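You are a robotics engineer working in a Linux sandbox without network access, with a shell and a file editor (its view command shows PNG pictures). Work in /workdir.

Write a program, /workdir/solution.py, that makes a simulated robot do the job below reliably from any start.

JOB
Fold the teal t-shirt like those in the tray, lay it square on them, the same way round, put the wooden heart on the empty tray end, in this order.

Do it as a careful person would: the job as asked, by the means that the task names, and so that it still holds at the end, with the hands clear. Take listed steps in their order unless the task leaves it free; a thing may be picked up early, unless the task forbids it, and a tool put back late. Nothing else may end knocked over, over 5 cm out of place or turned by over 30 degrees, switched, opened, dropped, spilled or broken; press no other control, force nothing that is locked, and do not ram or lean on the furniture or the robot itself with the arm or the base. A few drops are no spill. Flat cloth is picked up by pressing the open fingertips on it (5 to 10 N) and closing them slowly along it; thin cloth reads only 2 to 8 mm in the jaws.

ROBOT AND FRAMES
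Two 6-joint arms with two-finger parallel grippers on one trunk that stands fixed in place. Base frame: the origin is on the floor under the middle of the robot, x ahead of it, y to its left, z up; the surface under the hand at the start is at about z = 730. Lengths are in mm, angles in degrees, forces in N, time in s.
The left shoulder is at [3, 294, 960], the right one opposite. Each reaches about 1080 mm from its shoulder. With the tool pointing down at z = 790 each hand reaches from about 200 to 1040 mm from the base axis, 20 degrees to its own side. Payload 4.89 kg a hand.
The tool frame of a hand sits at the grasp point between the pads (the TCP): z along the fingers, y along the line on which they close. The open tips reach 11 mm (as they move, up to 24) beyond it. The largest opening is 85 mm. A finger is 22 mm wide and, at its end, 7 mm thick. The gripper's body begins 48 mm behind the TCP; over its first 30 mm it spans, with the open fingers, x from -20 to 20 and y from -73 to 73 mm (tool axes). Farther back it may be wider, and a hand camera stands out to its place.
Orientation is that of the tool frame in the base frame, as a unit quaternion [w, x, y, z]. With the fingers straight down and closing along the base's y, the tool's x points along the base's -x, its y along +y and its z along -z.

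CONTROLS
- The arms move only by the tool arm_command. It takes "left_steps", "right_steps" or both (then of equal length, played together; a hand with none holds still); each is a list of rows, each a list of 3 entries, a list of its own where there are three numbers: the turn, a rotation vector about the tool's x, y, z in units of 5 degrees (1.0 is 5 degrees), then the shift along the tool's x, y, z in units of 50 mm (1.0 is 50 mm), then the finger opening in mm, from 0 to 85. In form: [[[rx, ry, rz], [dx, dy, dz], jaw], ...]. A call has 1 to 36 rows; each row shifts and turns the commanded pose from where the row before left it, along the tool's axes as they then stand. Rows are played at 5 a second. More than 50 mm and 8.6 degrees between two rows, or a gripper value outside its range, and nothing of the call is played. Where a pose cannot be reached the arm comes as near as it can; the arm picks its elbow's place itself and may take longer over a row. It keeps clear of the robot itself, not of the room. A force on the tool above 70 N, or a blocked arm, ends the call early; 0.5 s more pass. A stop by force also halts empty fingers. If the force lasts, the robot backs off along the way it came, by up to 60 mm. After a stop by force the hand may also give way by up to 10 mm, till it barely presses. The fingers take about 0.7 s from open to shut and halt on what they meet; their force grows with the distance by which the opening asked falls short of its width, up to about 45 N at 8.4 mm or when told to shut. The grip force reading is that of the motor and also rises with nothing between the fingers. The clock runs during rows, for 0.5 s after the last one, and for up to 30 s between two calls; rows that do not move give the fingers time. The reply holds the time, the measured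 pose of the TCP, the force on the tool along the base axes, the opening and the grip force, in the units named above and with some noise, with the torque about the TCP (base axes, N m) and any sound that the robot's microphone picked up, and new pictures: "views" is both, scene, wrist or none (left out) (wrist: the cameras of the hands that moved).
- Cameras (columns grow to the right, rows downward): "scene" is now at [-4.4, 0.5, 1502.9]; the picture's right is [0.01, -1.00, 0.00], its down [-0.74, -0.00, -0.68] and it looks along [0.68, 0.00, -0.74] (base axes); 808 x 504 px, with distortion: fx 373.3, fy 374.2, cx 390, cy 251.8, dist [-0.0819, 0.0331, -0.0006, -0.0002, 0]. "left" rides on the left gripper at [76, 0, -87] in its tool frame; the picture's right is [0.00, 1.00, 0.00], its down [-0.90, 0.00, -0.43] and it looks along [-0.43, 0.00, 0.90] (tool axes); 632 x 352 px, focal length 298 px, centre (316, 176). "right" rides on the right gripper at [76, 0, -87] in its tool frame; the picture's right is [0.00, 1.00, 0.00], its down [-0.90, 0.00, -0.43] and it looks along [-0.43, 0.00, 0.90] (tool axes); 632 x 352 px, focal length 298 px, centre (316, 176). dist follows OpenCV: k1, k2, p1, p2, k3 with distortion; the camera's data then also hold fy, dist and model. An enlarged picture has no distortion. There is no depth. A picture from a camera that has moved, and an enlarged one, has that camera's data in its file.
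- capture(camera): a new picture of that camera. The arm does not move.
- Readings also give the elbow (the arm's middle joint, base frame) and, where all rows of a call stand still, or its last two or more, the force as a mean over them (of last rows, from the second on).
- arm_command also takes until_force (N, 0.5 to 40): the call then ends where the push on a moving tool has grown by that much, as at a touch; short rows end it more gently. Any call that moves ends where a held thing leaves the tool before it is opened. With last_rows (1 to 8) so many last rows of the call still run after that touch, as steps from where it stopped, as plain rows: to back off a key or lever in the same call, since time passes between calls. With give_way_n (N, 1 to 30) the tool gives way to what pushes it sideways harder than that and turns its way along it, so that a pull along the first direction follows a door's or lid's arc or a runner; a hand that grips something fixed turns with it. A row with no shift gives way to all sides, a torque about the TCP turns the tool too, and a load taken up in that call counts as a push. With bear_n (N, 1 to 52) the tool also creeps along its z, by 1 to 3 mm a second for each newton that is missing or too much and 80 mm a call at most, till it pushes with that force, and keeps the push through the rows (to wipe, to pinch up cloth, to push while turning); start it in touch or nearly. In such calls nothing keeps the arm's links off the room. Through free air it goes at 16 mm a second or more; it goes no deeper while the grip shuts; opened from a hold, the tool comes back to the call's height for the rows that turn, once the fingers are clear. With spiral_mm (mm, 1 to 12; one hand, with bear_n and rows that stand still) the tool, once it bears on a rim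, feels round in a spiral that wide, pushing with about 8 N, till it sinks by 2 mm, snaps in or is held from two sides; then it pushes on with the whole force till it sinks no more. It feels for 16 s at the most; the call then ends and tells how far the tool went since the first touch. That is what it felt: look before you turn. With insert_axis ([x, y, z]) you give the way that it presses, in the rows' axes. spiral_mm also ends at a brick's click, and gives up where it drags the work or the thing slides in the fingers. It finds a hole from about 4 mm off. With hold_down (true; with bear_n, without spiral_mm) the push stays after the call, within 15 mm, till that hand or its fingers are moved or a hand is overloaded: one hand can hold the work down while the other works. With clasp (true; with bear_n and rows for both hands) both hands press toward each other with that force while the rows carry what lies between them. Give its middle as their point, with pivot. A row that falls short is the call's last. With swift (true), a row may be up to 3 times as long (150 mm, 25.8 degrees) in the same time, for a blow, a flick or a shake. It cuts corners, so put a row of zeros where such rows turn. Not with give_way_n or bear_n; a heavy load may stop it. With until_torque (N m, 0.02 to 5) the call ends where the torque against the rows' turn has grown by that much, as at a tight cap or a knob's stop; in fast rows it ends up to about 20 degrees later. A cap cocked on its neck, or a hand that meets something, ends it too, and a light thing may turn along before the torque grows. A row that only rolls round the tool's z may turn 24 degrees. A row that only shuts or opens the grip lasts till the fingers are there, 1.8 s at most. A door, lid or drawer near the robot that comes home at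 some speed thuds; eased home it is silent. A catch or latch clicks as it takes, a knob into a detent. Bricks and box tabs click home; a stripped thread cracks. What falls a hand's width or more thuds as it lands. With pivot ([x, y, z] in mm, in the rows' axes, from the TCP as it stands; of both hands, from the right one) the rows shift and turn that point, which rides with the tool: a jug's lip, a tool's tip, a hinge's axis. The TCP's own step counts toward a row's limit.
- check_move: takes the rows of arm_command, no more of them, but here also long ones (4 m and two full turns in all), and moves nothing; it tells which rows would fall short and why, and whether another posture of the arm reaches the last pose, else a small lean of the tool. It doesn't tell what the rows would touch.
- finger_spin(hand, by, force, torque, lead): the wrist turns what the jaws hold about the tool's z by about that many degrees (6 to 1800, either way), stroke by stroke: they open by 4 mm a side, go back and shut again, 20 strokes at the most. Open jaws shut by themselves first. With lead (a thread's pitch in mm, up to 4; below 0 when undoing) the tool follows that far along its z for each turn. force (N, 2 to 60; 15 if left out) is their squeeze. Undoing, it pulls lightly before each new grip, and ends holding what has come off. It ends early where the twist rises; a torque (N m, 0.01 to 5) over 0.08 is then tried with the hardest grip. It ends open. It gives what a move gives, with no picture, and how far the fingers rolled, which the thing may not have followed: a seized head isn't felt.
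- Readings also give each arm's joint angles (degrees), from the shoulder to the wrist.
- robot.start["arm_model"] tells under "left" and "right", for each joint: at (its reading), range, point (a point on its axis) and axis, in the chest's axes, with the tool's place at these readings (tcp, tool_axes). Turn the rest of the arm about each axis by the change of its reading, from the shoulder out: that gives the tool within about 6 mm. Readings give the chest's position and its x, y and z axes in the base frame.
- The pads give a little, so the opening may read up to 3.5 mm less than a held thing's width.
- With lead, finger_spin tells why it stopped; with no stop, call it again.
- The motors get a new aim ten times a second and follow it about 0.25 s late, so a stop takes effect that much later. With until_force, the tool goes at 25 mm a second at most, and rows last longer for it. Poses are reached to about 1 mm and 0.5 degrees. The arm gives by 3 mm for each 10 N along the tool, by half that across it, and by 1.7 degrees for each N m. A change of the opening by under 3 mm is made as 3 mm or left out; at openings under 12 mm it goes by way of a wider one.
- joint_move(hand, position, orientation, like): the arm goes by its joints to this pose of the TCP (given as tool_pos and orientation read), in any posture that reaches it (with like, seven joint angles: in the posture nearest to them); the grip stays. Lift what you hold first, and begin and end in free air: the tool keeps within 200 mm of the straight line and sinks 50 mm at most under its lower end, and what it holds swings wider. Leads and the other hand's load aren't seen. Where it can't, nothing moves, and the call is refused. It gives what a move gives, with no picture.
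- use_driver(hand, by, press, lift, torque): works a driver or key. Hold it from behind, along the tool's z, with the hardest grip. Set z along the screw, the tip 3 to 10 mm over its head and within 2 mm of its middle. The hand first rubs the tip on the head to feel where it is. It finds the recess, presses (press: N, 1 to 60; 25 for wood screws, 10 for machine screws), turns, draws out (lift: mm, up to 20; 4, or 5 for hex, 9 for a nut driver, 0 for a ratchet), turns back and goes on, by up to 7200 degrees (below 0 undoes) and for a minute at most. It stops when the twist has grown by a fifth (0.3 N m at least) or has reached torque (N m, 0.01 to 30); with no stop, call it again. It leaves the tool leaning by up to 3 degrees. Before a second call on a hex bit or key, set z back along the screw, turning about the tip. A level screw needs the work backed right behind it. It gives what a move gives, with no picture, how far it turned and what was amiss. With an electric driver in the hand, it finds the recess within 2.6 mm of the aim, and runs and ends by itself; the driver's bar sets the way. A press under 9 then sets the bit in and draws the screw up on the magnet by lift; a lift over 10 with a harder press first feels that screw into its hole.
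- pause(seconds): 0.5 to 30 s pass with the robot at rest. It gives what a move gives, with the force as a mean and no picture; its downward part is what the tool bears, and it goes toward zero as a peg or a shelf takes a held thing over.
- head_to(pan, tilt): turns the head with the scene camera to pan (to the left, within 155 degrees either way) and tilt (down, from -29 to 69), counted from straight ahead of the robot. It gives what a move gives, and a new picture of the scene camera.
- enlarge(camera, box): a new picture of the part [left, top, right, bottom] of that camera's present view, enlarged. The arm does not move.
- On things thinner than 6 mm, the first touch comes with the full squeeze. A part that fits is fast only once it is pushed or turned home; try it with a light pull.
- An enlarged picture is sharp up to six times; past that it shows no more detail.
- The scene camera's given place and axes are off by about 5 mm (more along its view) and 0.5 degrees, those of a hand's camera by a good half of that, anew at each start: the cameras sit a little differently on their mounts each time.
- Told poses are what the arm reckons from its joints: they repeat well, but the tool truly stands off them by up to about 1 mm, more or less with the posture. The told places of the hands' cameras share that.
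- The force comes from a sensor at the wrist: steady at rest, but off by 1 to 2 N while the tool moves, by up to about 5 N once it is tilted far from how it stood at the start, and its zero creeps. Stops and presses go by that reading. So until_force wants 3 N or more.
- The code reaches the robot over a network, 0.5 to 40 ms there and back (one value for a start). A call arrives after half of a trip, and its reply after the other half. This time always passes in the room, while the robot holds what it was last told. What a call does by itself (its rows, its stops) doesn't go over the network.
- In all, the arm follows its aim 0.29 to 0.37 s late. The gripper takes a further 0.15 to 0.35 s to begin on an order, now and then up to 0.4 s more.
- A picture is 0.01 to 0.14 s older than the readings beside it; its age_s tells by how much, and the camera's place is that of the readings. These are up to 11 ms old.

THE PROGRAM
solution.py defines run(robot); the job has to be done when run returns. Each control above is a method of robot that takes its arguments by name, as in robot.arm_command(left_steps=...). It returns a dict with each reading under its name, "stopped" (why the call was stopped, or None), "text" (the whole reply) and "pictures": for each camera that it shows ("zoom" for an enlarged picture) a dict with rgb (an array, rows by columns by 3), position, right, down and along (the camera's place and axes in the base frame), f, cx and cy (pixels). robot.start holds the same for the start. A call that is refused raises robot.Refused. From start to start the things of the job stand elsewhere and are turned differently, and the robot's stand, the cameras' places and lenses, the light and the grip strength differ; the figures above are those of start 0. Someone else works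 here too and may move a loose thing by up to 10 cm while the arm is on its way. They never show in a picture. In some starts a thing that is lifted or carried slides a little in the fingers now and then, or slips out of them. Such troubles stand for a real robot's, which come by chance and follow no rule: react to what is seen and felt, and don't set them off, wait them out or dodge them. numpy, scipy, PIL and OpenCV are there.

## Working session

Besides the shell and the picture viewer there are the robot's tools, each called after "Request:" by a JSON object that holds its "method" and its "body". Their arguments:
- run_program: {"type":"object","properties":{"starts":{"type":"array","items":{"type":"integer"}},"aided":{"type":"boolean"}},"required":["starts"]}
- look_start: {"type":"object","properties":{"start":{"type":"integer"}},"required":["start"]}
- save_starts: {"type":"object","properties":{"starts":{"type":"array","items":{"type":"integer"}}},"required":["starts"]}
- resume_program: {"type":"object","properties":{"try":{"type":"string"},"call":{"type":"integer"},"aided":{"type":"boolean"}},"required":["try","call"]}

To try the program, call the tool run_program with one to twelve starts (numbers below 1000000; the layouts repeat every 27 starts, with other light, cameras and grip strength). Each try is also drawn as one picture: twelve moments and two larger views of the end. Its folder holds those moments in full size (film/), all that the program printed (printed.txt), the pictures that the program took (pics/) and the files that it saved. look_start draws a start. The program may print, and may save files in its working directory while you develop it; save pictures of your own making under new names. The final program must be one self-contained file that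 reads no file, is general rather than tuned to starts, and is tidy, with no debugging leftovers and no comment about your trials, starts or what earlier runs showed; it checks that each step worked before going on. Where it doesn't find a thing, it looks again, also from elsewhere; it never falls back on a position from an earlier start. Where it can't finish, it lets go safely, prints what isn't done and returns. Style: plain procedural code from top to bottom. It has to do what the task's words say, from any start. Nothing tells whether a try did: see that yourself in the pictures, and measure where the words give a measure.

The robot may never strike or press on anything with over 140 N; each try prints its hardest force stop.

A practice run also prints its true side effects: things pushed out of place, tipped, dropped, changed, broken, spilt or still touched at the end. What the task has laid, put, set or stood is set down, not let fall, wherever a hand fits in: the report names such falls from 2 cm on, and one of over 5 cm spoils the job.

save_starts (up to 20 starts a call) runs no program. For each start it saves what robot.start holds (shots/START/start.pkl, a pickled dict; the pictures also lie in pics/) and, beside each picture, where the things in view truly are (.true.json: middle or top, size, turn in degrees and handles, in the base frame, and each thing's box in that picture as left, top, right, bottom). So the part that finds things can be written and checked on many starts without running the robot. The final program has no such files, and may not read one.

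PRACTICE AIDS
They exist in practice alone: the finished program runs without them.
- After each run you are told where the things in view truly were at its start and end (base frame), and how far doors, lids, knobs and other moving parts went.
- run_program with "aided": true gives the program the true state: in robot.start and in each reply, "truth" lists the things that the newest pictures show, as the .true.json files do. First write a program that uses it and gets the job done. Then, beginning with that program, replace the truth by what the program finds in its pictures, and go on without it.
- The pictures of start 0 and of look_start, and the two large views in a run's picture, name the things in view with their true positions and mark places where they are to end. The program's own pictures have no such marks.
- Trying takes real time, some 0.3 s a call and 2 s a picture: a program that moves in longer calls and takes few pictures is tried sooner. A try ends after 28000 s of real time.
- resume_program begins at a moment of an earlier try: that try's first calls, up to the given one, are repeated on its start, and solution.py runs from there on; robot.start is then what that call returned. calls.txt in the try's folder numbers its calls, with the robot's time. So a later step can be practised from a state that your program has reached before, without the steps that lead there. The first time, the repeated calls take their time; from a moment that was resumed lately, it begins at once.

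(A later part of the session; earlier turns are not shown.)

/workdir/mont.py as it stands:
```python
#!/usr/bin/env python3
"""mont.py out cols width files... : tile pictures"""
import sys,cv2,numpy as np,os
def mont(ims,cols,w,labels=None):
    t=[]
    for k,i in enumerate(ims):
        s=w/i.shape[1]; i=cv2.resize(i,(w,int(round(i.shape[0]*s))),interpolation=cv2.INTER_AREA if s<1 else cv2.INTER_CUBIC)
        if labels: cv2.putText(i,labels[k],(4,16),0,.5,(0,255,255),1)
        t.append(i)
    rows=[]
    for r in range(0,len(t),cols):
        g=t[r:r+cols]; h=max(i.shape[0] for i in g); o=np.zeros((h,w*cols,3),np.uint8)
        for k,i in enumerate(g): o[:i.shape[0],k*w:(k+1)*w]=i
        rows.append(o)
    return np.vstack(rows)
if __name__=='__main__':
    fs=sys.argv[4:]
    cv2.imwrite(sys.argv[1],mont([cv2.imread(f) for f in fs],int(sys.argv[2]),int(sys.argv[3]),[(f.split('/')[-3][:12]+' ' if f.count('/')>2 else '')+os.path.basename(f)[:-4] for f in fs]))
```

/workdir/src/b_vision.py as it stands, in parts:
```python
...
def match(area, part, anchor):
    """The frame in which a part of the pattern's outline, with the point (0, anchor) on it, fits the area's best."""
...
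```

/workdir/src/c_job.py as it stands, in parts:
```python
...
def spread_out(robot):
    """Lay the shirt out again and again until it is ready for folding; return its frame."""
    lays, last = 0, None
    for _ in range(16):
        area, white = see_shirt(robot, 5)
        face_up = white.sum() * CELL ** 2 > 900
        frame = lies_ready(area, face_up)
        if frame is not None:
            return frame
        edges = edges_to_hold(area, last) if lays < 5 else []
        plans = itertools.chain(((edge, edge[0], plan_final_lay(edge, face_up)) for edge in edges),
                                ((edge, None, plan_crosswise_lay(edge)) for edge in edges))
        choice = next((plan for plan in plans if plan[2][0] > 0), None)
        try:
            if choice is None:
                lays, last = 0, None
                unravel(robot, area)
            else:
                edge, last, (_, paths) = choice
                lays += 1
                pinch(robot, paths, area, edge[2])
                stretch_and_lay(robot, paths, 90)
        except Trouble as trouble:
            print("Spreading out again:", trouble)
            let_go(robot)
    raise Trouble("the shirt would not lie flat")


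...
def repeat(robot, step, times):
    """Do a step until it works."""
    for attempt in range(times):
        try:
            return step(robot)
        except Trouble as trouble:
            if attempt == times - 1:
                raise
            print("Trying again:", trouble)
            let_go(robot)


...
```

```bash
cd /workdir; for d in runs/014_*; do echo "== $d $(tail -1 $d/log.txt)"; grep -hE "^(Spreading|Trying|Taking|Stopped|Done)" $d/log.txt | cut -c1-110| sed 's/Spreading out again/S/;s/Trying again/T/' | sort | uniq -c | sort -rn; done; cat runs/014_start4/log.txt | cut -c1-230
```

```text
== runs/014_start0 real 7464.771969795227
      1 T: the shirt would not lie flat
      1 T: the left hand did not get where it was sent
      1 Stopped: the left hand did not get where it was sent. Not done: fold the shirt and lay it on the pile; put the
      1 S: the left hand did not get where it was sent
== runs/014_start1 real 11132.84812092781
      1 T: the shirt would not lie flat
      1 T: the left hand has no hold of the shirt
      1 Done.
== runs/014_start10 real 13181.904388189316
      3 S: the left hand did not get where it was sent
      1 T: the shirt would not lie flat
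      1 T: the left hand did not get where it was sent
      1 Stopped: the shirt would not lie flat. Not done: fold the shirt and lay it on the pile; put the heart on the t
== runs/014_start12 real 6724.214315414429
      2 S: the left hand has no hold of the shirt
      1 T: the shirt would not lie flat
      1 T: a move was stopped: stopped in row 8 (left hand): the force on the tool passed its limit at 70 N
      1 Stopped: a move was stopped: stopped in row 4 (left hand): the force on the tool passed its limit at 72 N (the
      1 S: a move was stopped: stopped in row 4 (right hand): the force on the tool passed its limit
      1 S: a move was stopped: stopped in row 4 (left hand): the held thing left the tool; the comma
      1 S: a move was stopped: stopped in row 4 (left hand): the force on the tool passed its limit 
      1 S: a move was stopped: stopped in row 3 (right hand): the held thing left the tool; the comm
      1 S: a move was stopped: stopped in row 21 (left hand): the force on the tool passed its limit
== runs/014_start13 real 8987.578872680664
      2 T: the left hand has no hold of the shirt
      1 Stopped: the shirt would not lie flat. Not done: fold the shirt and lay it on the pile; put the heart on the t
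== runs/014_start2 real 5433.079942703247
      1 T: the left hand did not get where it was sent
      1 Stopped: the left hand did not get where it was sent. Not done: fold the shirt and lay it on the pile; put the
      1 S: the right hand did not get where it was sent
== runs/014_start20 real 13282.135219573975
      2 T: the shirt would not lie flat
      1 Stopped: the shirt would not lie flat. Not done: fold the shirt and lay it on the pile; put the heart on the t
      1 S: a move was stopped: stopped in row 4 (left hand): the force on the tool passed its limit 
== runs/014_start21 real 13904.992797613144
      2 T: the shirt would not lie flat
      2 S: the right hand has no hold of the shirt
      2 S: the left hand has no hold of the shirt
      2 S: a move was stopped: stopped in row 4 (right hand): the force on the tool passed its limit
      1 T: a move was stopped: stopped in row 8 (right hand): the held thing left the tool; the commanded p
      1 Stopped: the shirt would not lie flat. Not done: fold the shirt and lay it on the pile; put the heart on the t
      1 S: the left hand did not get where it was sent
== runs/014_start4 real 819.8909020423889
      1 T: the left hand did not get where it was sent
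      1 Stopped: the left hand did not get where it was sent. Not done: fold the shirt and lay it on the pile; put the
      1 S: the left hand did not get where it was sent
== runs/014_start5 real 14412.383709430695
      2 T: the shirt would not lie flat
      1 Stopped: the right hand did not get where it was sent. Not done: fold the shirt and lay it on the pile; put th
      1 S: the right hand did not get where it was sent
      1 S: a move was stopped: stopped in row 4 (right hand): the force on the tool passed its limit
      1 S: a move was stopped: stopped in row 4 (left hand): the force on the tool passed its limit 
      1 S: a move was stopped: stopped in row 10 (right hand): the force on the tool passed its limi
== runs/014_start7 real 3604.5155141353607
     30 S: the shirt is no longer where it was seen
      1 T: the shirt would not lie flat
      1 T: the left hand did not get where it was sent
      1 Stopped: the shirt would not lie flat. Not done: fold the shirt and lay it on the pile; put the heart on the t
      1 S: a move was stopped: stopped in row 4 (right hand): the force on the tool passed its limit
== runs/014_start9 real 12750.4661591053
      4 S: the left hand did not get where it was sent
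      2 T: the shirt would not lie flat
      1 Stopped: the shirt would not lie flat. Not done: fold the shirt and lay it on the pile; put the heart on the t
#1 go<travel<park t=2 |l [ 330.  500. 1074.] F[ 0.  0. -0.] w85.2 |r [ 330. -500. 1075.] F[ 0. -0. -0.] w85.2  
#2 survey<_<<lambda> t=3 head_to 
#3 search<survey<_ t=3 capture 
#4 survey<_<<lambda> t=4 head_to 
#5 search<survey<_ t=4 capture 
  RECT [837. 381.] -13.2 213 x 188 beyond [7. 6.]
  TRAY [804. 402.] -16.2 guess [800. 390.] -13.2
#6 survey<_<<lambda> t=5 head_to 
  BENCH {'near': np.float64(292.0), 'right': np.float64(-522.0), 'left': np.float64(228.57045935050814), 'middle': array([608., -61.]), 'collar': array([-1.,  0.])}
#7 search<see_heart<_ t=5 capture 
  HEART [ 967. -373.]
#8 search<see_shirt<_ t=5 capture 
#9 see_shirt<_<<lambda> t=5 enlarge 
  SEE spread_out area 0.21 white 0 [ 651. -368.]
  MATCH 15 whole 15.5 [ 611. -418.] -138
#10 go<travel<pinch t=8 |r [ 568. -295.  883.] F[-0. -0. -1.] w40.0  
#11 pinch<unravel<spread_out t=8 capture 
  OFFSET [ 569. -295.] [-12.  -2.] 0.022
#12 go<pinch<unravel t=9 |r [ 557. -297.  830.] F[ 0. -1.  0.] w40.0  
#13 go<pinch<unravel t=13 |r [ 557. -297.  759.] F[ 0. -0.  1.] w40.4  
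#14 pinch<unravel<spread_out t=16 |r [ 558. -296.  759.] F[1. 0. 7.] w6.0  
#15 go<carry<unravel t=22 |r [ 479. -322.  771.] F[0. 1. 0.] w6.0  
#16 search<see_shirt<_ t=22 capture 
#17 see_shirt<_<<lambda> t=22 enlarge 
  SEE unravel area 0.34 white 668 [ 508. -139.]
#18 go<travel<pinch t=25 |l [553.  28. 884.] F[ 0. -0.  0.] w40.0  
#19 pinch<unravel<spread_out t=25 capture 
  OFFSET [554.  29.] [ 0. -6.] 0.015
#20 go<pinch<unravel t=27 |l [554.  23. 830.] F[0. 0. 1.] w40.0  
#21 go<pinch<unravel t=31 |l [553.  23. 758.] F[ 0. -0.  0.] w40.0  
#22 pinch<unravel<spread_out t=35 |l [554.  22. 756.] F[0. 1. 8.] w4.8  
#23 set_jaws<release<unravel t=37 |r [ 478. -322.  771.] F[ 0.  0. -1.] w40.4  
#24 go<release<unravel t=38 |r [ 478. -322.  815.] F[ 0.  0. -1.] w40.4  
#25 go<park<release t=38 |r [ 478. -322.  884.] F[ 0.  0. -1.] w40.4  
#26 go<travel<park t=40 |r [ 331. -499. 1074.] F[-1.  0. -1.] w40.4  
#27 go<carry<unravel t=47 |l [479. 198. 771.] F[ 0. -1. -0.] w4.4  
#28 search<see_shirt<_ t=47 capture 
#29 see_shirt<_<<lambda> t=47 enlarge 
  SEE unravel area 0.40 white 0 [509. -39.]
#30 go<travel<pinch t=49 |r [ 499. -254.  885.] F[ 1. -1. -1.] w40.4  
#31 pinch<unravel<spread_out t=49 capture 
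  OFFSET [ 500. -255.] [ 0. -4.] 0.007
#32 go<pinch<unravel t=50 |r [ 501. -260.  830.] F[ 0. -1. -0.] w40.4  
#33 go<pinch<unravel t=54 |r [ 500. -260.  759.] F[ 0. -0. -0.] w40.4  
#34 pinch<unravel<spread_out t=58 |r [ 500. -259.  756.] F[-1. -0.  6.] w3.6  
#35 go<carry<stretch_and_lay t=61 |l [ 738.  113. 1129.] F[-0.  0. -1.] w4.4 |r [ 737. -338. 1126.] F[ 0.  0. -1.] w3.6  
#36 go<stretch_and_lay<unravel t=64 |l [ 738.  153. 1128.] F[ 0. -1. -1.] w4.4 |r [ 737. -378. 1125.] F[-0.  2. -1.] w3.6  stopped in row 11 (left hand): the force on the tool changed
#37 go<carry<stretch_and_lay t=67 |l [405. 151. 768.] F[ 1. -0. -2.] w4.4 |r [ 419. -368.  772.] F[0. 1. 0.] w3.6  
#38 set_jaws<release<stretch_and_lay t=69 |l [405. 152. 768.] F[ 1.  1. -3.] w26.4 |r [ 419. -368.  772.] F[ 0. -1.  0.] w26.4  
#39 go<release<stretch_and_lay t=70 |l [381. 148. 804.] F[ 1.  2. -2.] w26.4 |r [ 417. -362.  816.] F[1. 0. 0.] w26.4  
#40 go<park<release t=71 |l [381. 149. 881.] F[ 1.  1. -2.] w26.4 |r [ 417. -362.  884.] F[-0. -0. -0.] w26.4  
#41 go<travel<park t=73 |l [ 330.  498. 1074.] F[ 1. -1.  0.] w26.4 |r [ 330. -500. 1074.] F[ 0. -1. -1.] w26.4  
#42 search<see_shirt<_ t=73 capture 
#43 see_shirt<_<<lambda> t=73 enlarge 
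  SEE spread_out area 0.60 white 0 [ 529. -124.]
  MATCH 15 whole 11.1 [585.  28.] 44
  MATCH 15 sh 2.9 [579.  36.] 44
   cov ((-100, 100), (40, 220)) 0.90
  MATCH 437.0 hem 8.4 [ 220. -205.] -162
  PLAN plan_final_lay shoulders [ 398.  106.  639. -149.] (np.False_,) -inf
  PLAN plan_crosswise_lay shoulders [ 398.  106.  639. -149.] () 14
#44 go<travel<pinch t=76 |l [413. 121. 881.] F[ 0. -0.  1.] w40.4 |r [ 651. -137.  882.] F[ 1. -0. -1.] w40.4  
#45 pinch<spread_out<fold t=76 capture 
  OFFSET [411. 118.] [ 0. -4.] 0.028
#46 pinch<spread_out<fold t=76 capture 
  OFFSET [ 652. -136.] [-12.  -2.] 0.005
#47 go<pinch<spread_out t=78 |l [413. 114. 760.] F[ 1. -0. -0.] w40.4 |r [ 641. -139.  761.] F[ 0. -1. -0.] w40.4  
#48 pinch<spread_out<fold t=82 |l [401. 102. 757.] F[1. 1. 7.] w4.8 |r [ 628. -150.  756.] F[2. 2. 8.] w3.6  
#49 go<carry<stretch_and_lay t=88 |l [ 391.  185. 1150.] F[-0.  0. -0.] w4.8 |r [ 737.  180. 1147.] F[-0.  1. -2.] w3.6  
#50 go<stretch_and_lay<spread_out t=90 |l [ 372.  186. 1151.] F[ 4. -0.  0.] w4.8 |r [ 754.  179. 1147.] F[-2.  1. -3.] w3.6  stopped in row 7 (left hand): the force on the tool changed 
#51 go<carry<stretch_and_lay t=93 |l [ 375. -203.  768.] F[2. 1. 0.] w4.4 |r [ 758. -198.  764.] F[-1.  0. -3.] w3.6  
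#52 set_jaws<release<stretch_and_lay t=95 |l [ 375. -203.  768.] F[0. 1. 1.] w25.6 |r [ 758. -199.  764.] F[ 1.  2. -4.] w25.6  
#53 go<release<stretch_and_lay t=97 |l [ 375. -229.  804.] F[-1.  1. -0.] w25.6 |r [ 758. -226.  799.] F[ 0.  0. -4.] w25.6  
#54 go<park<release t=98 |l [ 376. -230.  857.] F[-0.  2.  1.] w25.6 |r [ 757. -224.  879.] F[ 0.  1. -3.] w25.6  
Spreading out again: the left hand did not get where it was sent
#55 set_jaws<release<let_go t=99 |l [ 375. -230.  856.] F[-1.  1.  1.] w40.8 |r [ 757. -225.  879.] F[ 1.  2. -4.] w40.8  
#56 go<release<let_go t=100 |l [ 374. -242.  873.] F[0. 1. 1.] w40.8 |r [ 757. -254.  914.] F[-1.  1. -4.] w40.4  
Trying again: the left hand did not get where it was sent
#57 set_jaws<release<let_go t=101 |l [ 375. -242.  873.] F[-0.  1.  1.] w40.8 |r [ 757. -253.  914.] F[-0.  1. -4.] w40.4  
#58 go<release<let_go t=102 |l [ 375. -251.  886.] F[-0.  1.  0.] w40.8 |r [ 756. -267.  932.] F[ 0.  1. -3.] w40.4  
Stopped: the left hand did not get where it was sent. Not done: fold the shirt and lay it on the pile; put the heart on the tray; slide the tray back.
#59 set_jaws<release<let_go t=103 |l [ 375. -251.  886.] F[-0.  2.  0.] w40.8 |r [ 756. -267.  932.] F[ 0.  1. -3.] w40.8  
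#60 go<release<let_go t=104 |l [ 374. -253.  889.] F[-0.  1.  0.] w40.8 |r [ 756. -295.  967.] F[-0.  1. -4.] w40.8  
Traceback (most recent call last):
  File "/workdir/src/c_job.py", line 291, in spread_out
    stretch_and_lay(robot, paths, 90)
    ~~~~~~~~~~~~~~~^^^^^^^^^^^^^^^^^^
  File "/workdir/src/c_job.py", line 148, in stretch_and_lay
    release(robot, list(SIDE))
    ~~~~~~~^^^^^^^^^^^^^^^^^^^
  File "/workdir/src/a_motion.py", line 245, in release
    park(robot, hands)
    ~~~~^^^^^^^^^^^^^^
  File "/workdir/src/a_motion.py", line 235, in park
    go(robot, {hand: [raised(p, TABLE + 130 - p[2])] for hand, p in low.items()}, swift=True)
    ~~^^^^^^^^^^^^^^^^^^^^^^^^^^^^^^^^^^^^^^^^^^^^^^^^^^^^^^^^^^^^^^^^^^^^^^^^^^^^^^^^^^^^^^^
  File "/workdir/src/a_motion.py", line 204, in go
    raise Trouble(f"the {hand} hand did not get where it was sent")
<run_path>.Trouble: the left hand did not get where it was sent

During handling of the above exception, another exception occurred:

Traceback (most recent call last):
  File "/workdir/src/c_job.py", line 512, in repeat
    return step(robot)
  File "/workdir/src/c_job.py", line 538, in fold_and_stack
    stack(robot, fold(robot))
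                 ~~~~^^^^^^^
  File "/workdir/src/c_job.py", line 356, in fold
    frame = spread_out(robot)
  File "/workdir/src/c_job.py", line 294, in spread_out
    let_go(robot)
    ~~~~~~^^^^^^^
  File "/workdir/src/c_job.py", line 115, in let_go
    release(robot, list(SIDE), 40)
    ~~~~~~~^^^^^^^^^^^^^^^^^^^^^^^
  File "/workdir/src/a_motion.py", line 244, in release
    go(robot, {hand: [p - vec(*(45 * tool_axes(p)[:, 2]), 0, 0, 0)] for hand, p in poses.items()})
    ~~^^^^^^^^^^^^^^^^^^^^^^^^^^^^^^^^^^^^^^^^^^^^^^^^^^^^^^^^^^^^^^^^^^^^^^^^^^^^^^^^^^^^^^^^^^^^
  File "/workdir/src/a_motion.py", line 204, in go
    raise Trouble(f"the {hand} hand did not get where it was sent")
<run_path>.Trouble: the left hand did not get where it was sent

During handling of the above exception, another exception occurred:

Traceback (most recent call last):
  File "/workdir/src/c_job.py", line 549, in run
    repeat(robot, fold_and_stack, 3)
    ~~~~~~^^^^^^^^^^^^^^^^^^^^^^^^^^
  File "/workdir/src/c_job.py", line 517, in repeat
    let_go(robot)
    ~~~~~~^^^^^^^
  File "/workdir/src/c_job.py", line 115, in let_go
    release(robot, list(SIDE), 40)
    ~~~~~~~^^^^^^^^^^^^^^^^^^^^^^^
  File "/workdir/src/a_motion.py", line 244, in release
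    go(robot, {hand: [p - vec(*(45 * tool_axes(p)[:, 2]), 0, 0, 0)] for hand, p in poses.items()})
    ~~^^^^^^^^^^^^^^^^^^^^^^^^^^^^^^^^^^^^^^^^^^^^^^^^^^^^^^^^^^^^^^^^^^^^^^^^^^^^^^^^^^^^^^^^^^^^
  File "/workdir/src/a_motion.py", line 204, in go
    raise Trouble(f"the {hand} hand did not get where it was sent")
<run_path>.Trouble: the left hand did not get where it was sent

During handling of the above exception, another exception occurred:

Traceback (most recent call last):
  File "/workdir/dev.py", line 31, in g
    try: f(Proxy(robot))
         ~^^^^^^^^^^^^^^
  File "<string>", line 53, in run
  File "/workdir/src/c_job.py", line 557, in run
    let_go(robot)
    ~~~~~~^^^^^^^
  File "/workdir/src/c_job.py", line 115, in let_go
    release(robot, list(SIDE), 40)
    ~~~~~~~^^^^^^^^^^^^^^^^^^^^^^^
  File "/workdir/src/a_motion.py", line 244, in release
    go(robot, {hand: [p - vec(*(45 * tool_axes(p)[:, 2]), 0, 0, 0)] for hand, p in poses.items()})
    ~~^^^^^^^^^^^^^^^^^^^^^^^^^^^^^^^^^^^^^^^^^^^^^^^^^^^^^^^^^^^^^^^^^^^^^^^^^^^^^^^^^^^^^^^^^^^^
  File "/workdir/src/a_motion.py", line 204, in go
    raise Trouble(f"the {hand} hand did not get where it was sent")
<run_path>.Trouble: the left hand did not get where it was sent
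real 819.8909020423889
```

```bash
cd /workdir; cat > seq.py <<'EOF'
#!/usr/bin/env python3
"""seq.py run first count : montage of the shirt's states with decisions"""
import sys,re,cv2,glob,os
from mont import mont
d=sys.argv[1]; a=int(sys.argv[2]); n=int(sys.argv[3]); cols=int(sys.argv[4]) if len(sys.argv)>4 else 6
L=open(f'runs/{d}/log.txt').read().split('\n'); items=[]; call=0;t=0
for l in L:
    m=re.match(r'#(\d+) .* t=(\d+)',l)
    if m: call=int(m.group(1)); t=m.group(2)
    if l.startswith('  SEE'):
        w=l.split(); items.append(dict(f=f'runs/{d}/v{call:03d}_{w[1]}.jpg',who=w[1],t=[f'#{call} t{t} {w[1][:9]} a{w[3]} w{w[5]}','','','']))
    elif items and l.startswith('  MATCH'):
        w=l.split(); items[-1]['t'][1]+=f'{w[2][:2]}{w[3]}@{w[-1]} '
    elif items and l.startswith('   cov'): items[-1]['t'][2]+=l.split()[-1][1:]+' '
    elif items and l.startswith('  PLAN'):
        w=l.split(); items[-1]['t'][3]+=f'{w[1][5]}-{w[2][:2]}:{w[-1]} '
    elif items and re.match('Spreading|Trying',l): items[-1]['t'][3]+='!'+l.split(':')[1][:22]
items=[i for i in items if i['who']!='unravel' or os.environ.get('U')][a:a+n]; ims=[]
for i in items:
    im=cv2.resize(cv2.imread(i['f']),(300,300))
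    for k,s in enumerate(i['t']):
        y=12+13*k if k<2 else 255+13*k
        cv2.putText(im,s,(2,y),0,.42,(0,0,0),3); cv2.putText(im,s,(2,y),0,.42,(0,255,255),1)
    ims.append(im)
cv2.imwrite('tmp/seq.png',mont(ims,cols,300)); print(len(ims))
EOF
python3 seq.py 014_start1 0 30
```

```text
30
```

View /workdir/tmp/seq.png

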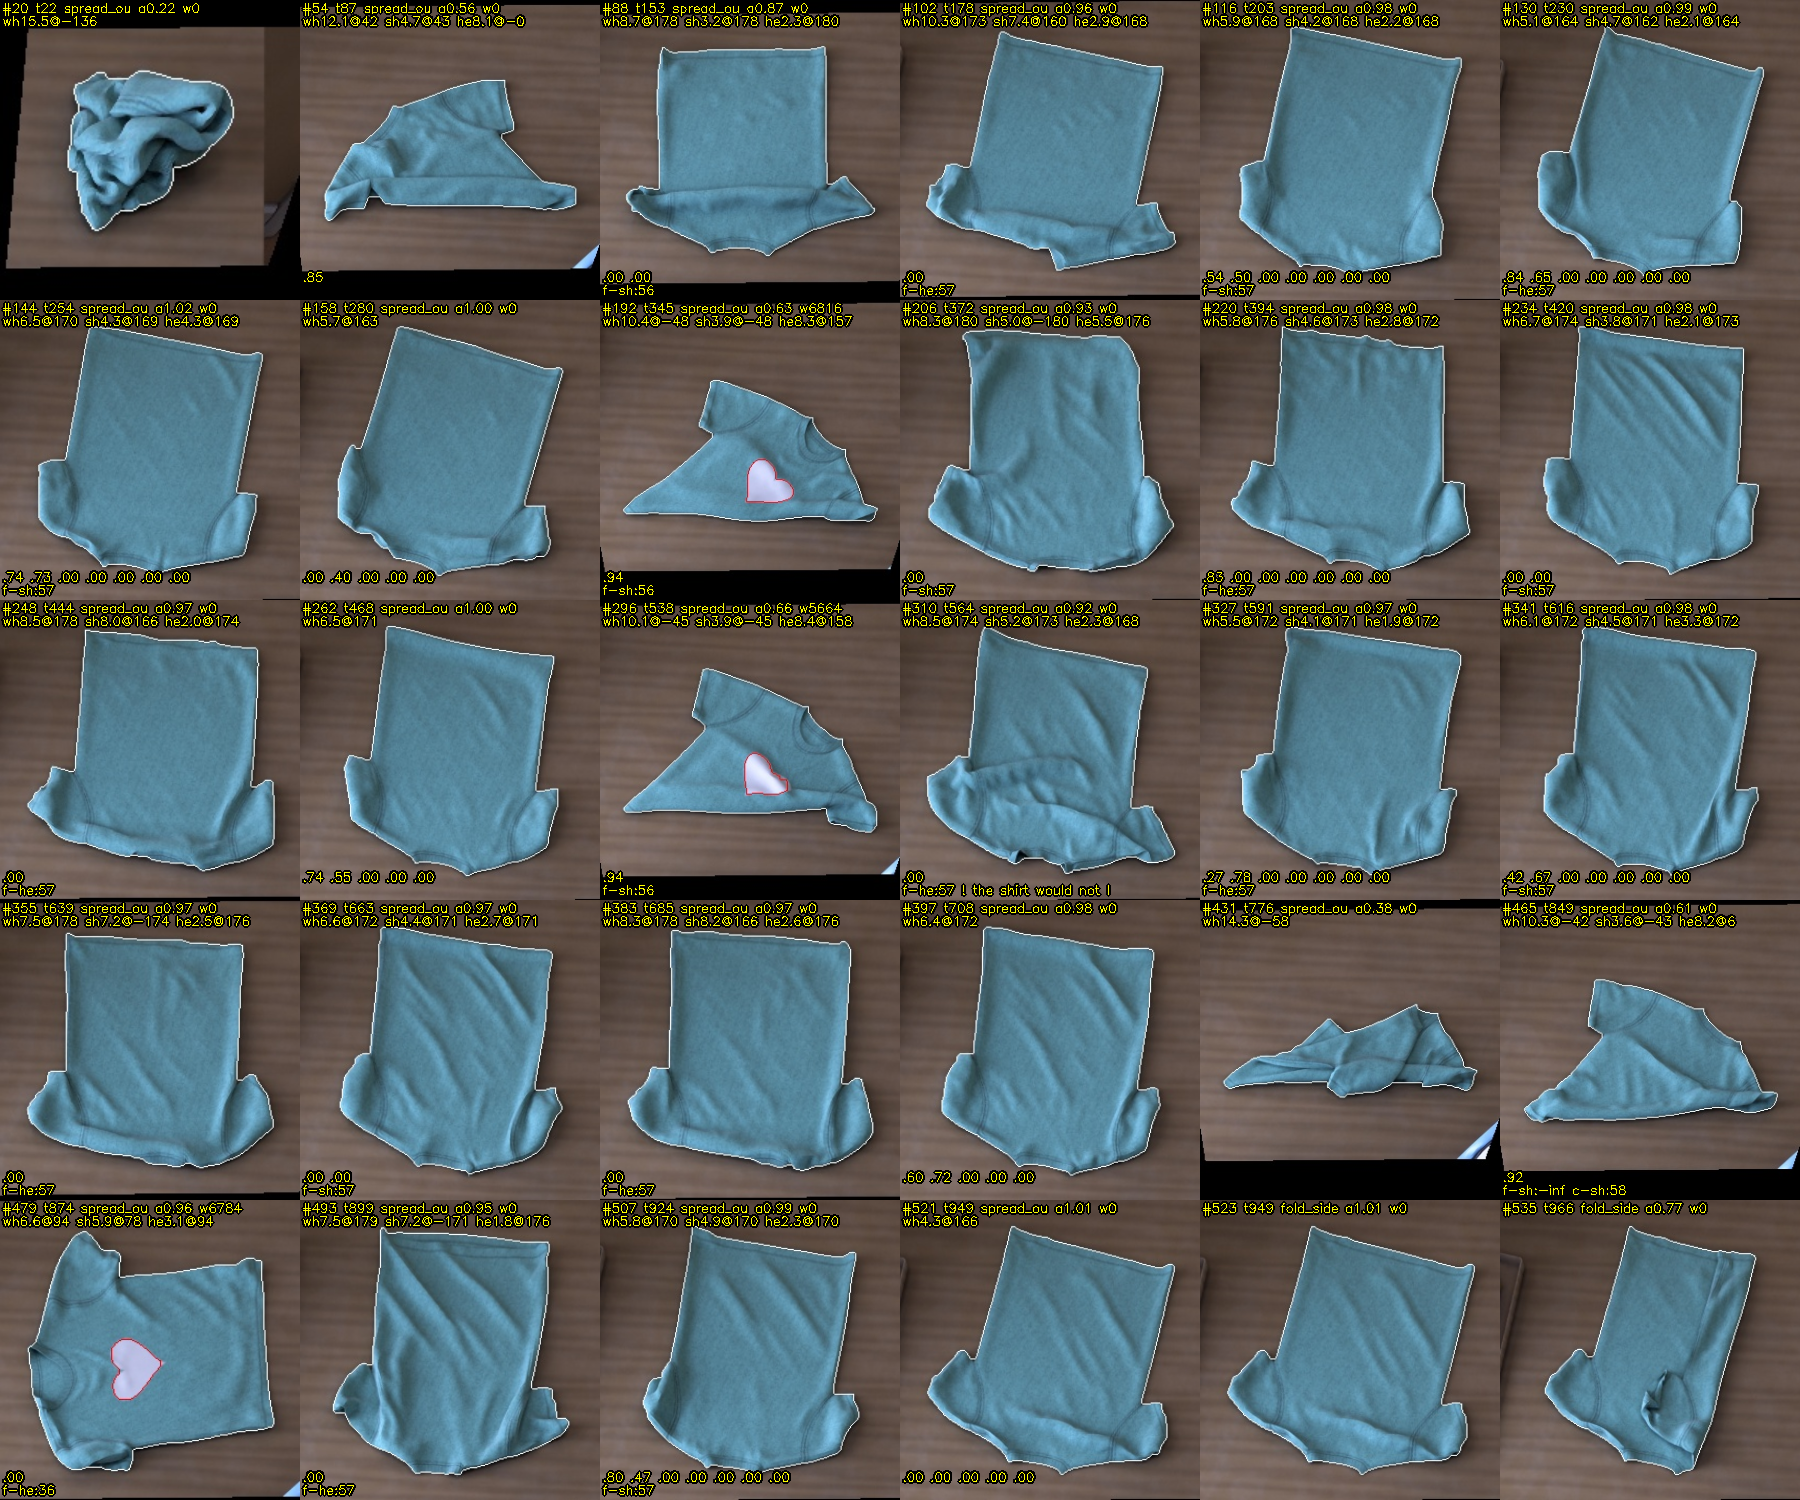

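```bash
cd /workdir; sed -i "s/l.split()\[-1\]\[1:\]+' '/l.split()[-1].replace('0.','.').replace('1.00','1')+' '/" seq.py; python3 seq.py 014_start1 30 60; python3 - <<'EOF'
import cv2,glob
from mont import mont
import subprocess
EOF
grep -nE "RECT|TRAY|HEART|Trying|Taking" runs/014_start1/log.txt | tail -24 | cut -c1-120; ls runs/014_start1/*.jpg | tail -22 | xargs -n1 basename | tr '\n' ' '
```

```text
19
6:  RECT [696. 385.] -10.9 213 x 186 beyond [7. 7.]
7:  TRAY [661. 402.] -12.9 guess [659. 392.] -10.9
11:  HEART [ 801. -305.]
13:  HEART [ 801. -305.]
491:Trying again: the shirt would not lie flat
842:  RECT [642. -64.] 164.0 432 x 173 beyond [10. 11.]
850:Trying again: the left hand has no hold of the shirt
1338:  RECT [651. -58.] 164.5 436 x 174 beyond [ 5. 11.]
1354:  RECT [553. -31.] 167.5 242 x 187 beyond [ 6. 12.]
1356:  RECT [695. 384.] -10.3 214 x 186 beyond [7. 8.]
1357:  TRAY [660. 403.] -13.3 guess [658. 391.] -10.3
1360:  TRAY [644. 401.] -13.8 guess [660. 403.] -13.3
1371:  TRAY [534. 287.] -13.8 guess [540. 291.] -13.8
1374:  RECT [580. 268.] -11.3 207 x 173 beyond [5. 8.]
1379:  RECT [553. -31.] 167.5 242 x 187 beyond [ 6. 12.]
1397:  RECT [598. 250.] -12.3 209 x 204 beyond [12. 11.]
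1399:  HEART [ 912. -443.]
1412:  HEART [421. 306.]
1415:  TRAY [542. 285.] -13.8 guess [534. 287.] -13.8
1426:  TRAY [644. 395.] -14.8 guess [644. 401.] -13.8
v908_fold_side.jpg v910_off.jpg v911_off.jpg v920_fold_side.jpg v922_off.jpg v923_off.jpg v932_fold_in_half.jpg v934_off.jpg v935_off.jpg v944_stack.jpg v945_tray.jpg v947_lefthand.jpg v947_tray.jpg v957_lefthand.jpg v957_tray.jpg v959_lefthand.jpg v962_stack.jpg v964_off.jpg v965_off.jpg v976_lefthand.jpg v992_lefthand.jpg v992_tray.jpg 
```

View /workdir/tmp/seq.png

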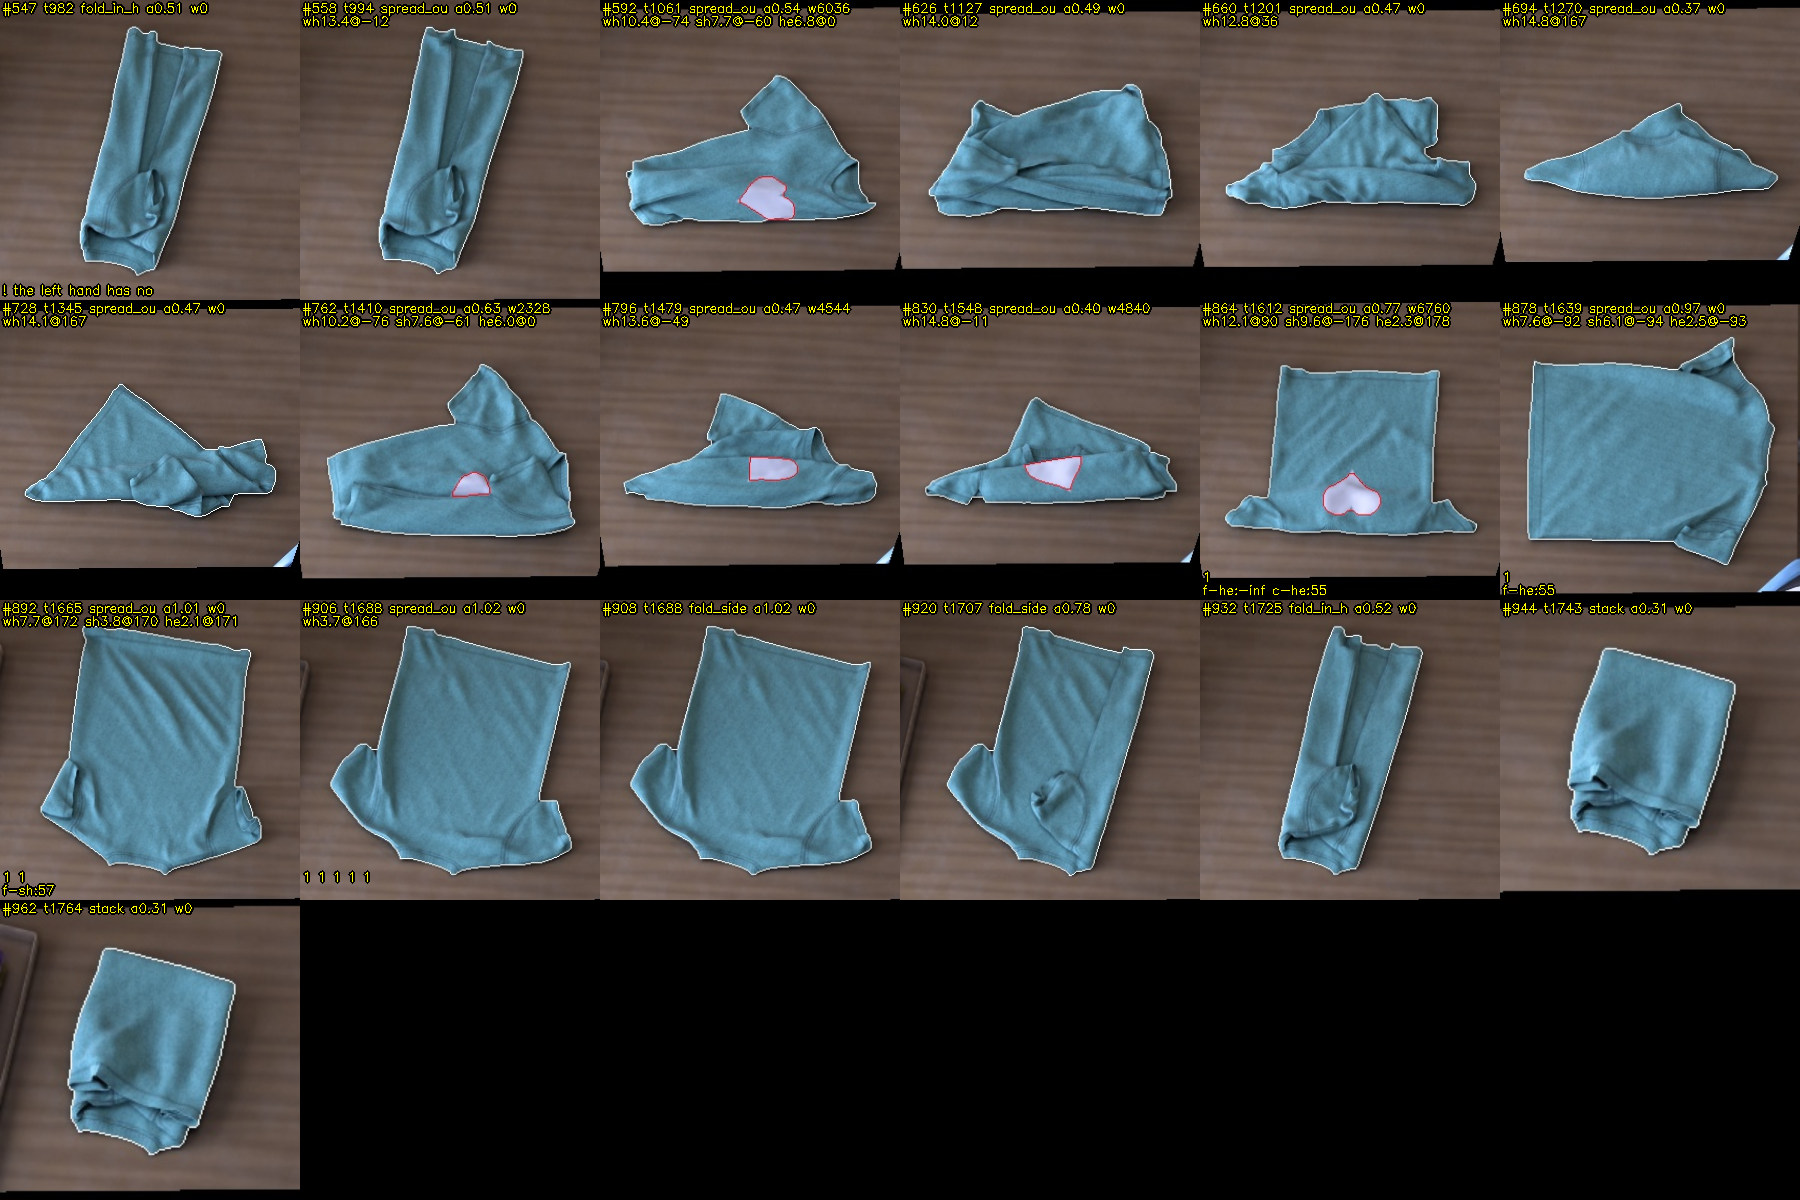

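```bash
cd /workdir; cd runs/014_start1; ls film | tr '\n' ' '; ls pics | tail -12 | tr '\n' ' '; cd ../..; python3 mont.py tmp/m.png 3 480 runs/014_start1/v959_lefthand.jpg runs/014_start1/v976_lefthand.jpg runs/014_start1/v992_tray.jpg; sed -n '/^#962/,/^#977/p' runs/014_start1/log.txt | cut -c1-170
```

```text
00_0s.png 01_296s.png 02_509s.png 03_874s.png 04_1102s.png 05_1291s.png 06_1384s.png 07_1523s.png 08_1665s.png 09_1743s.png 10_1764s.png 11_1834s.png 981_scene.json 981_scene.png 983_left.json 983_left.png 993_left.json 993_left.png 995_left.json 995_left.png 997_scene.json 997_scene.png 998_zoom.json 998_zoom.png #962 see_shirt<_<<lambda> t=1764 enlarge 
  SEE stack area 0.31 white 0 [553. -37.]
  RECT [553. -31.] 167.5 242 x 187 beyond [ 6. 12.]
#963 go<travel<pinch t=1766 |l [677.  21. 884.] F[ 0. -1. -1.] w50.0 |r [ 644. -130.  887.] F[-1. -1.  1.] w50.0  
#964 pinch<stack<fold_and_stack t=1766 capture 
  OFFSET [675.  10.] [-16.   4.] 0.002
#965 pinch<stack<fold_and_stack t=1766 capture 
  OFFSET [ 646. -120.] [-16.  14.] 0.008
#966 go<pinch<stack t=1768 |l [662.  23. 773.] F[-0. -2. -0.] w50.0 |r [ 629. -115.  774.] F[-1. -2.  1.] w50.0  
#967 pinch<stack<fold_and_stack t=1770 |l [640.  23. 766.] F[ 2. -2.  8.] w5.5 |r [ 608. -108.  768.] F[ 0. -1.  3.] w4.4  
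#968 go<carry<stack t=1773 |l [ 521.   60. 1055.] F[-0. -4. -1.] w5.2 |r [ 489.  -88. 1059.] F[-0.  1.  0.] w4.1  
#969 go<carry<stack t=1776 |l [ 731.  316. 1059.] F[-1. -4. -2.] w5.2 |r [ 698.  168. 1057.] F[-0.  2.  0.] w4.1  
#970 go<carry<stack t=1781 |l [515. 359. 811.] F[-1. -4.  1.] w4.8 |r [484. 210. 809.] F[3. 4. 2.] w2.2  
#971 set_jaws<release<stack t=1783 |l [515. 359. 812.] F[ 0. -1. -2.] w29.6 |r [484. 209. 809.] F[2. 1. 1.] w29.6  
#972 go<release<stack t=1784 |l [497. 381. 846.] F[ 0. -1. -2.] w29.6 |r [454. 198. 841.] F[2. 1. 0.] w29.6  
#973 go<park<release t=1785 |l [496. 381. 879.] F[ 0. -1. -2.] w29.6 |r [454. 198. 878.] F[2. 0. 1.] w29.6  
#974 go<travel<park t=1788 |l [ 331.  500. 1074.] F[-0. -1. -1.] w29.6 |r [ 330. -500. 1072.] F[ 0.  0. -0.] w29.6  
#975 go<travel<view_from_left_hand t=1790 |l [ 474.  287. 1173.] F[ 0. -1. -0.] w85.1  
#976 view_from_left_hand<_<<lambda> t=1790 capture 
#977 go<travel<park t=1791 |l [ 330.  499. 1075.] F[ 0. -0. -1.] w85.1  
```

View /workdir/tmp/m.png

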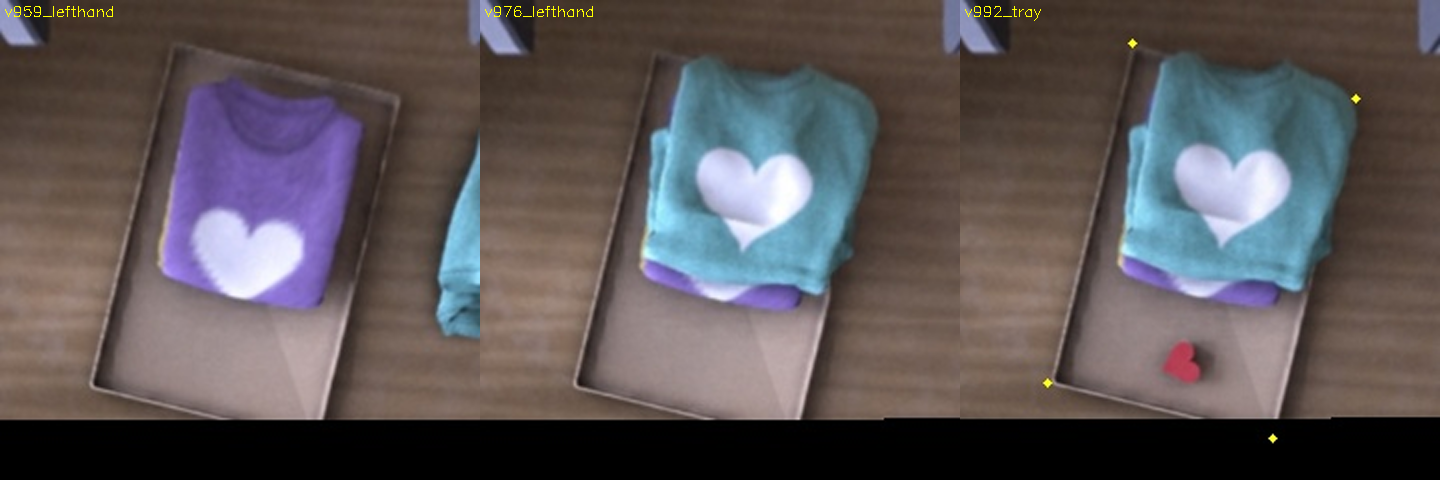

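```bash
cd /workdir; sed -i "s/mont(ims,cols,300)/mont(ims,cols,int(os.environ.get('W',300)))/" seq.py; W=225 python3 seq.py 014_start12 0 32 8; cp tmp/seq.png tmp/seq1.png; W=225 python3 seq.py 014_start21 0 48 8
```

```text
18
48
```

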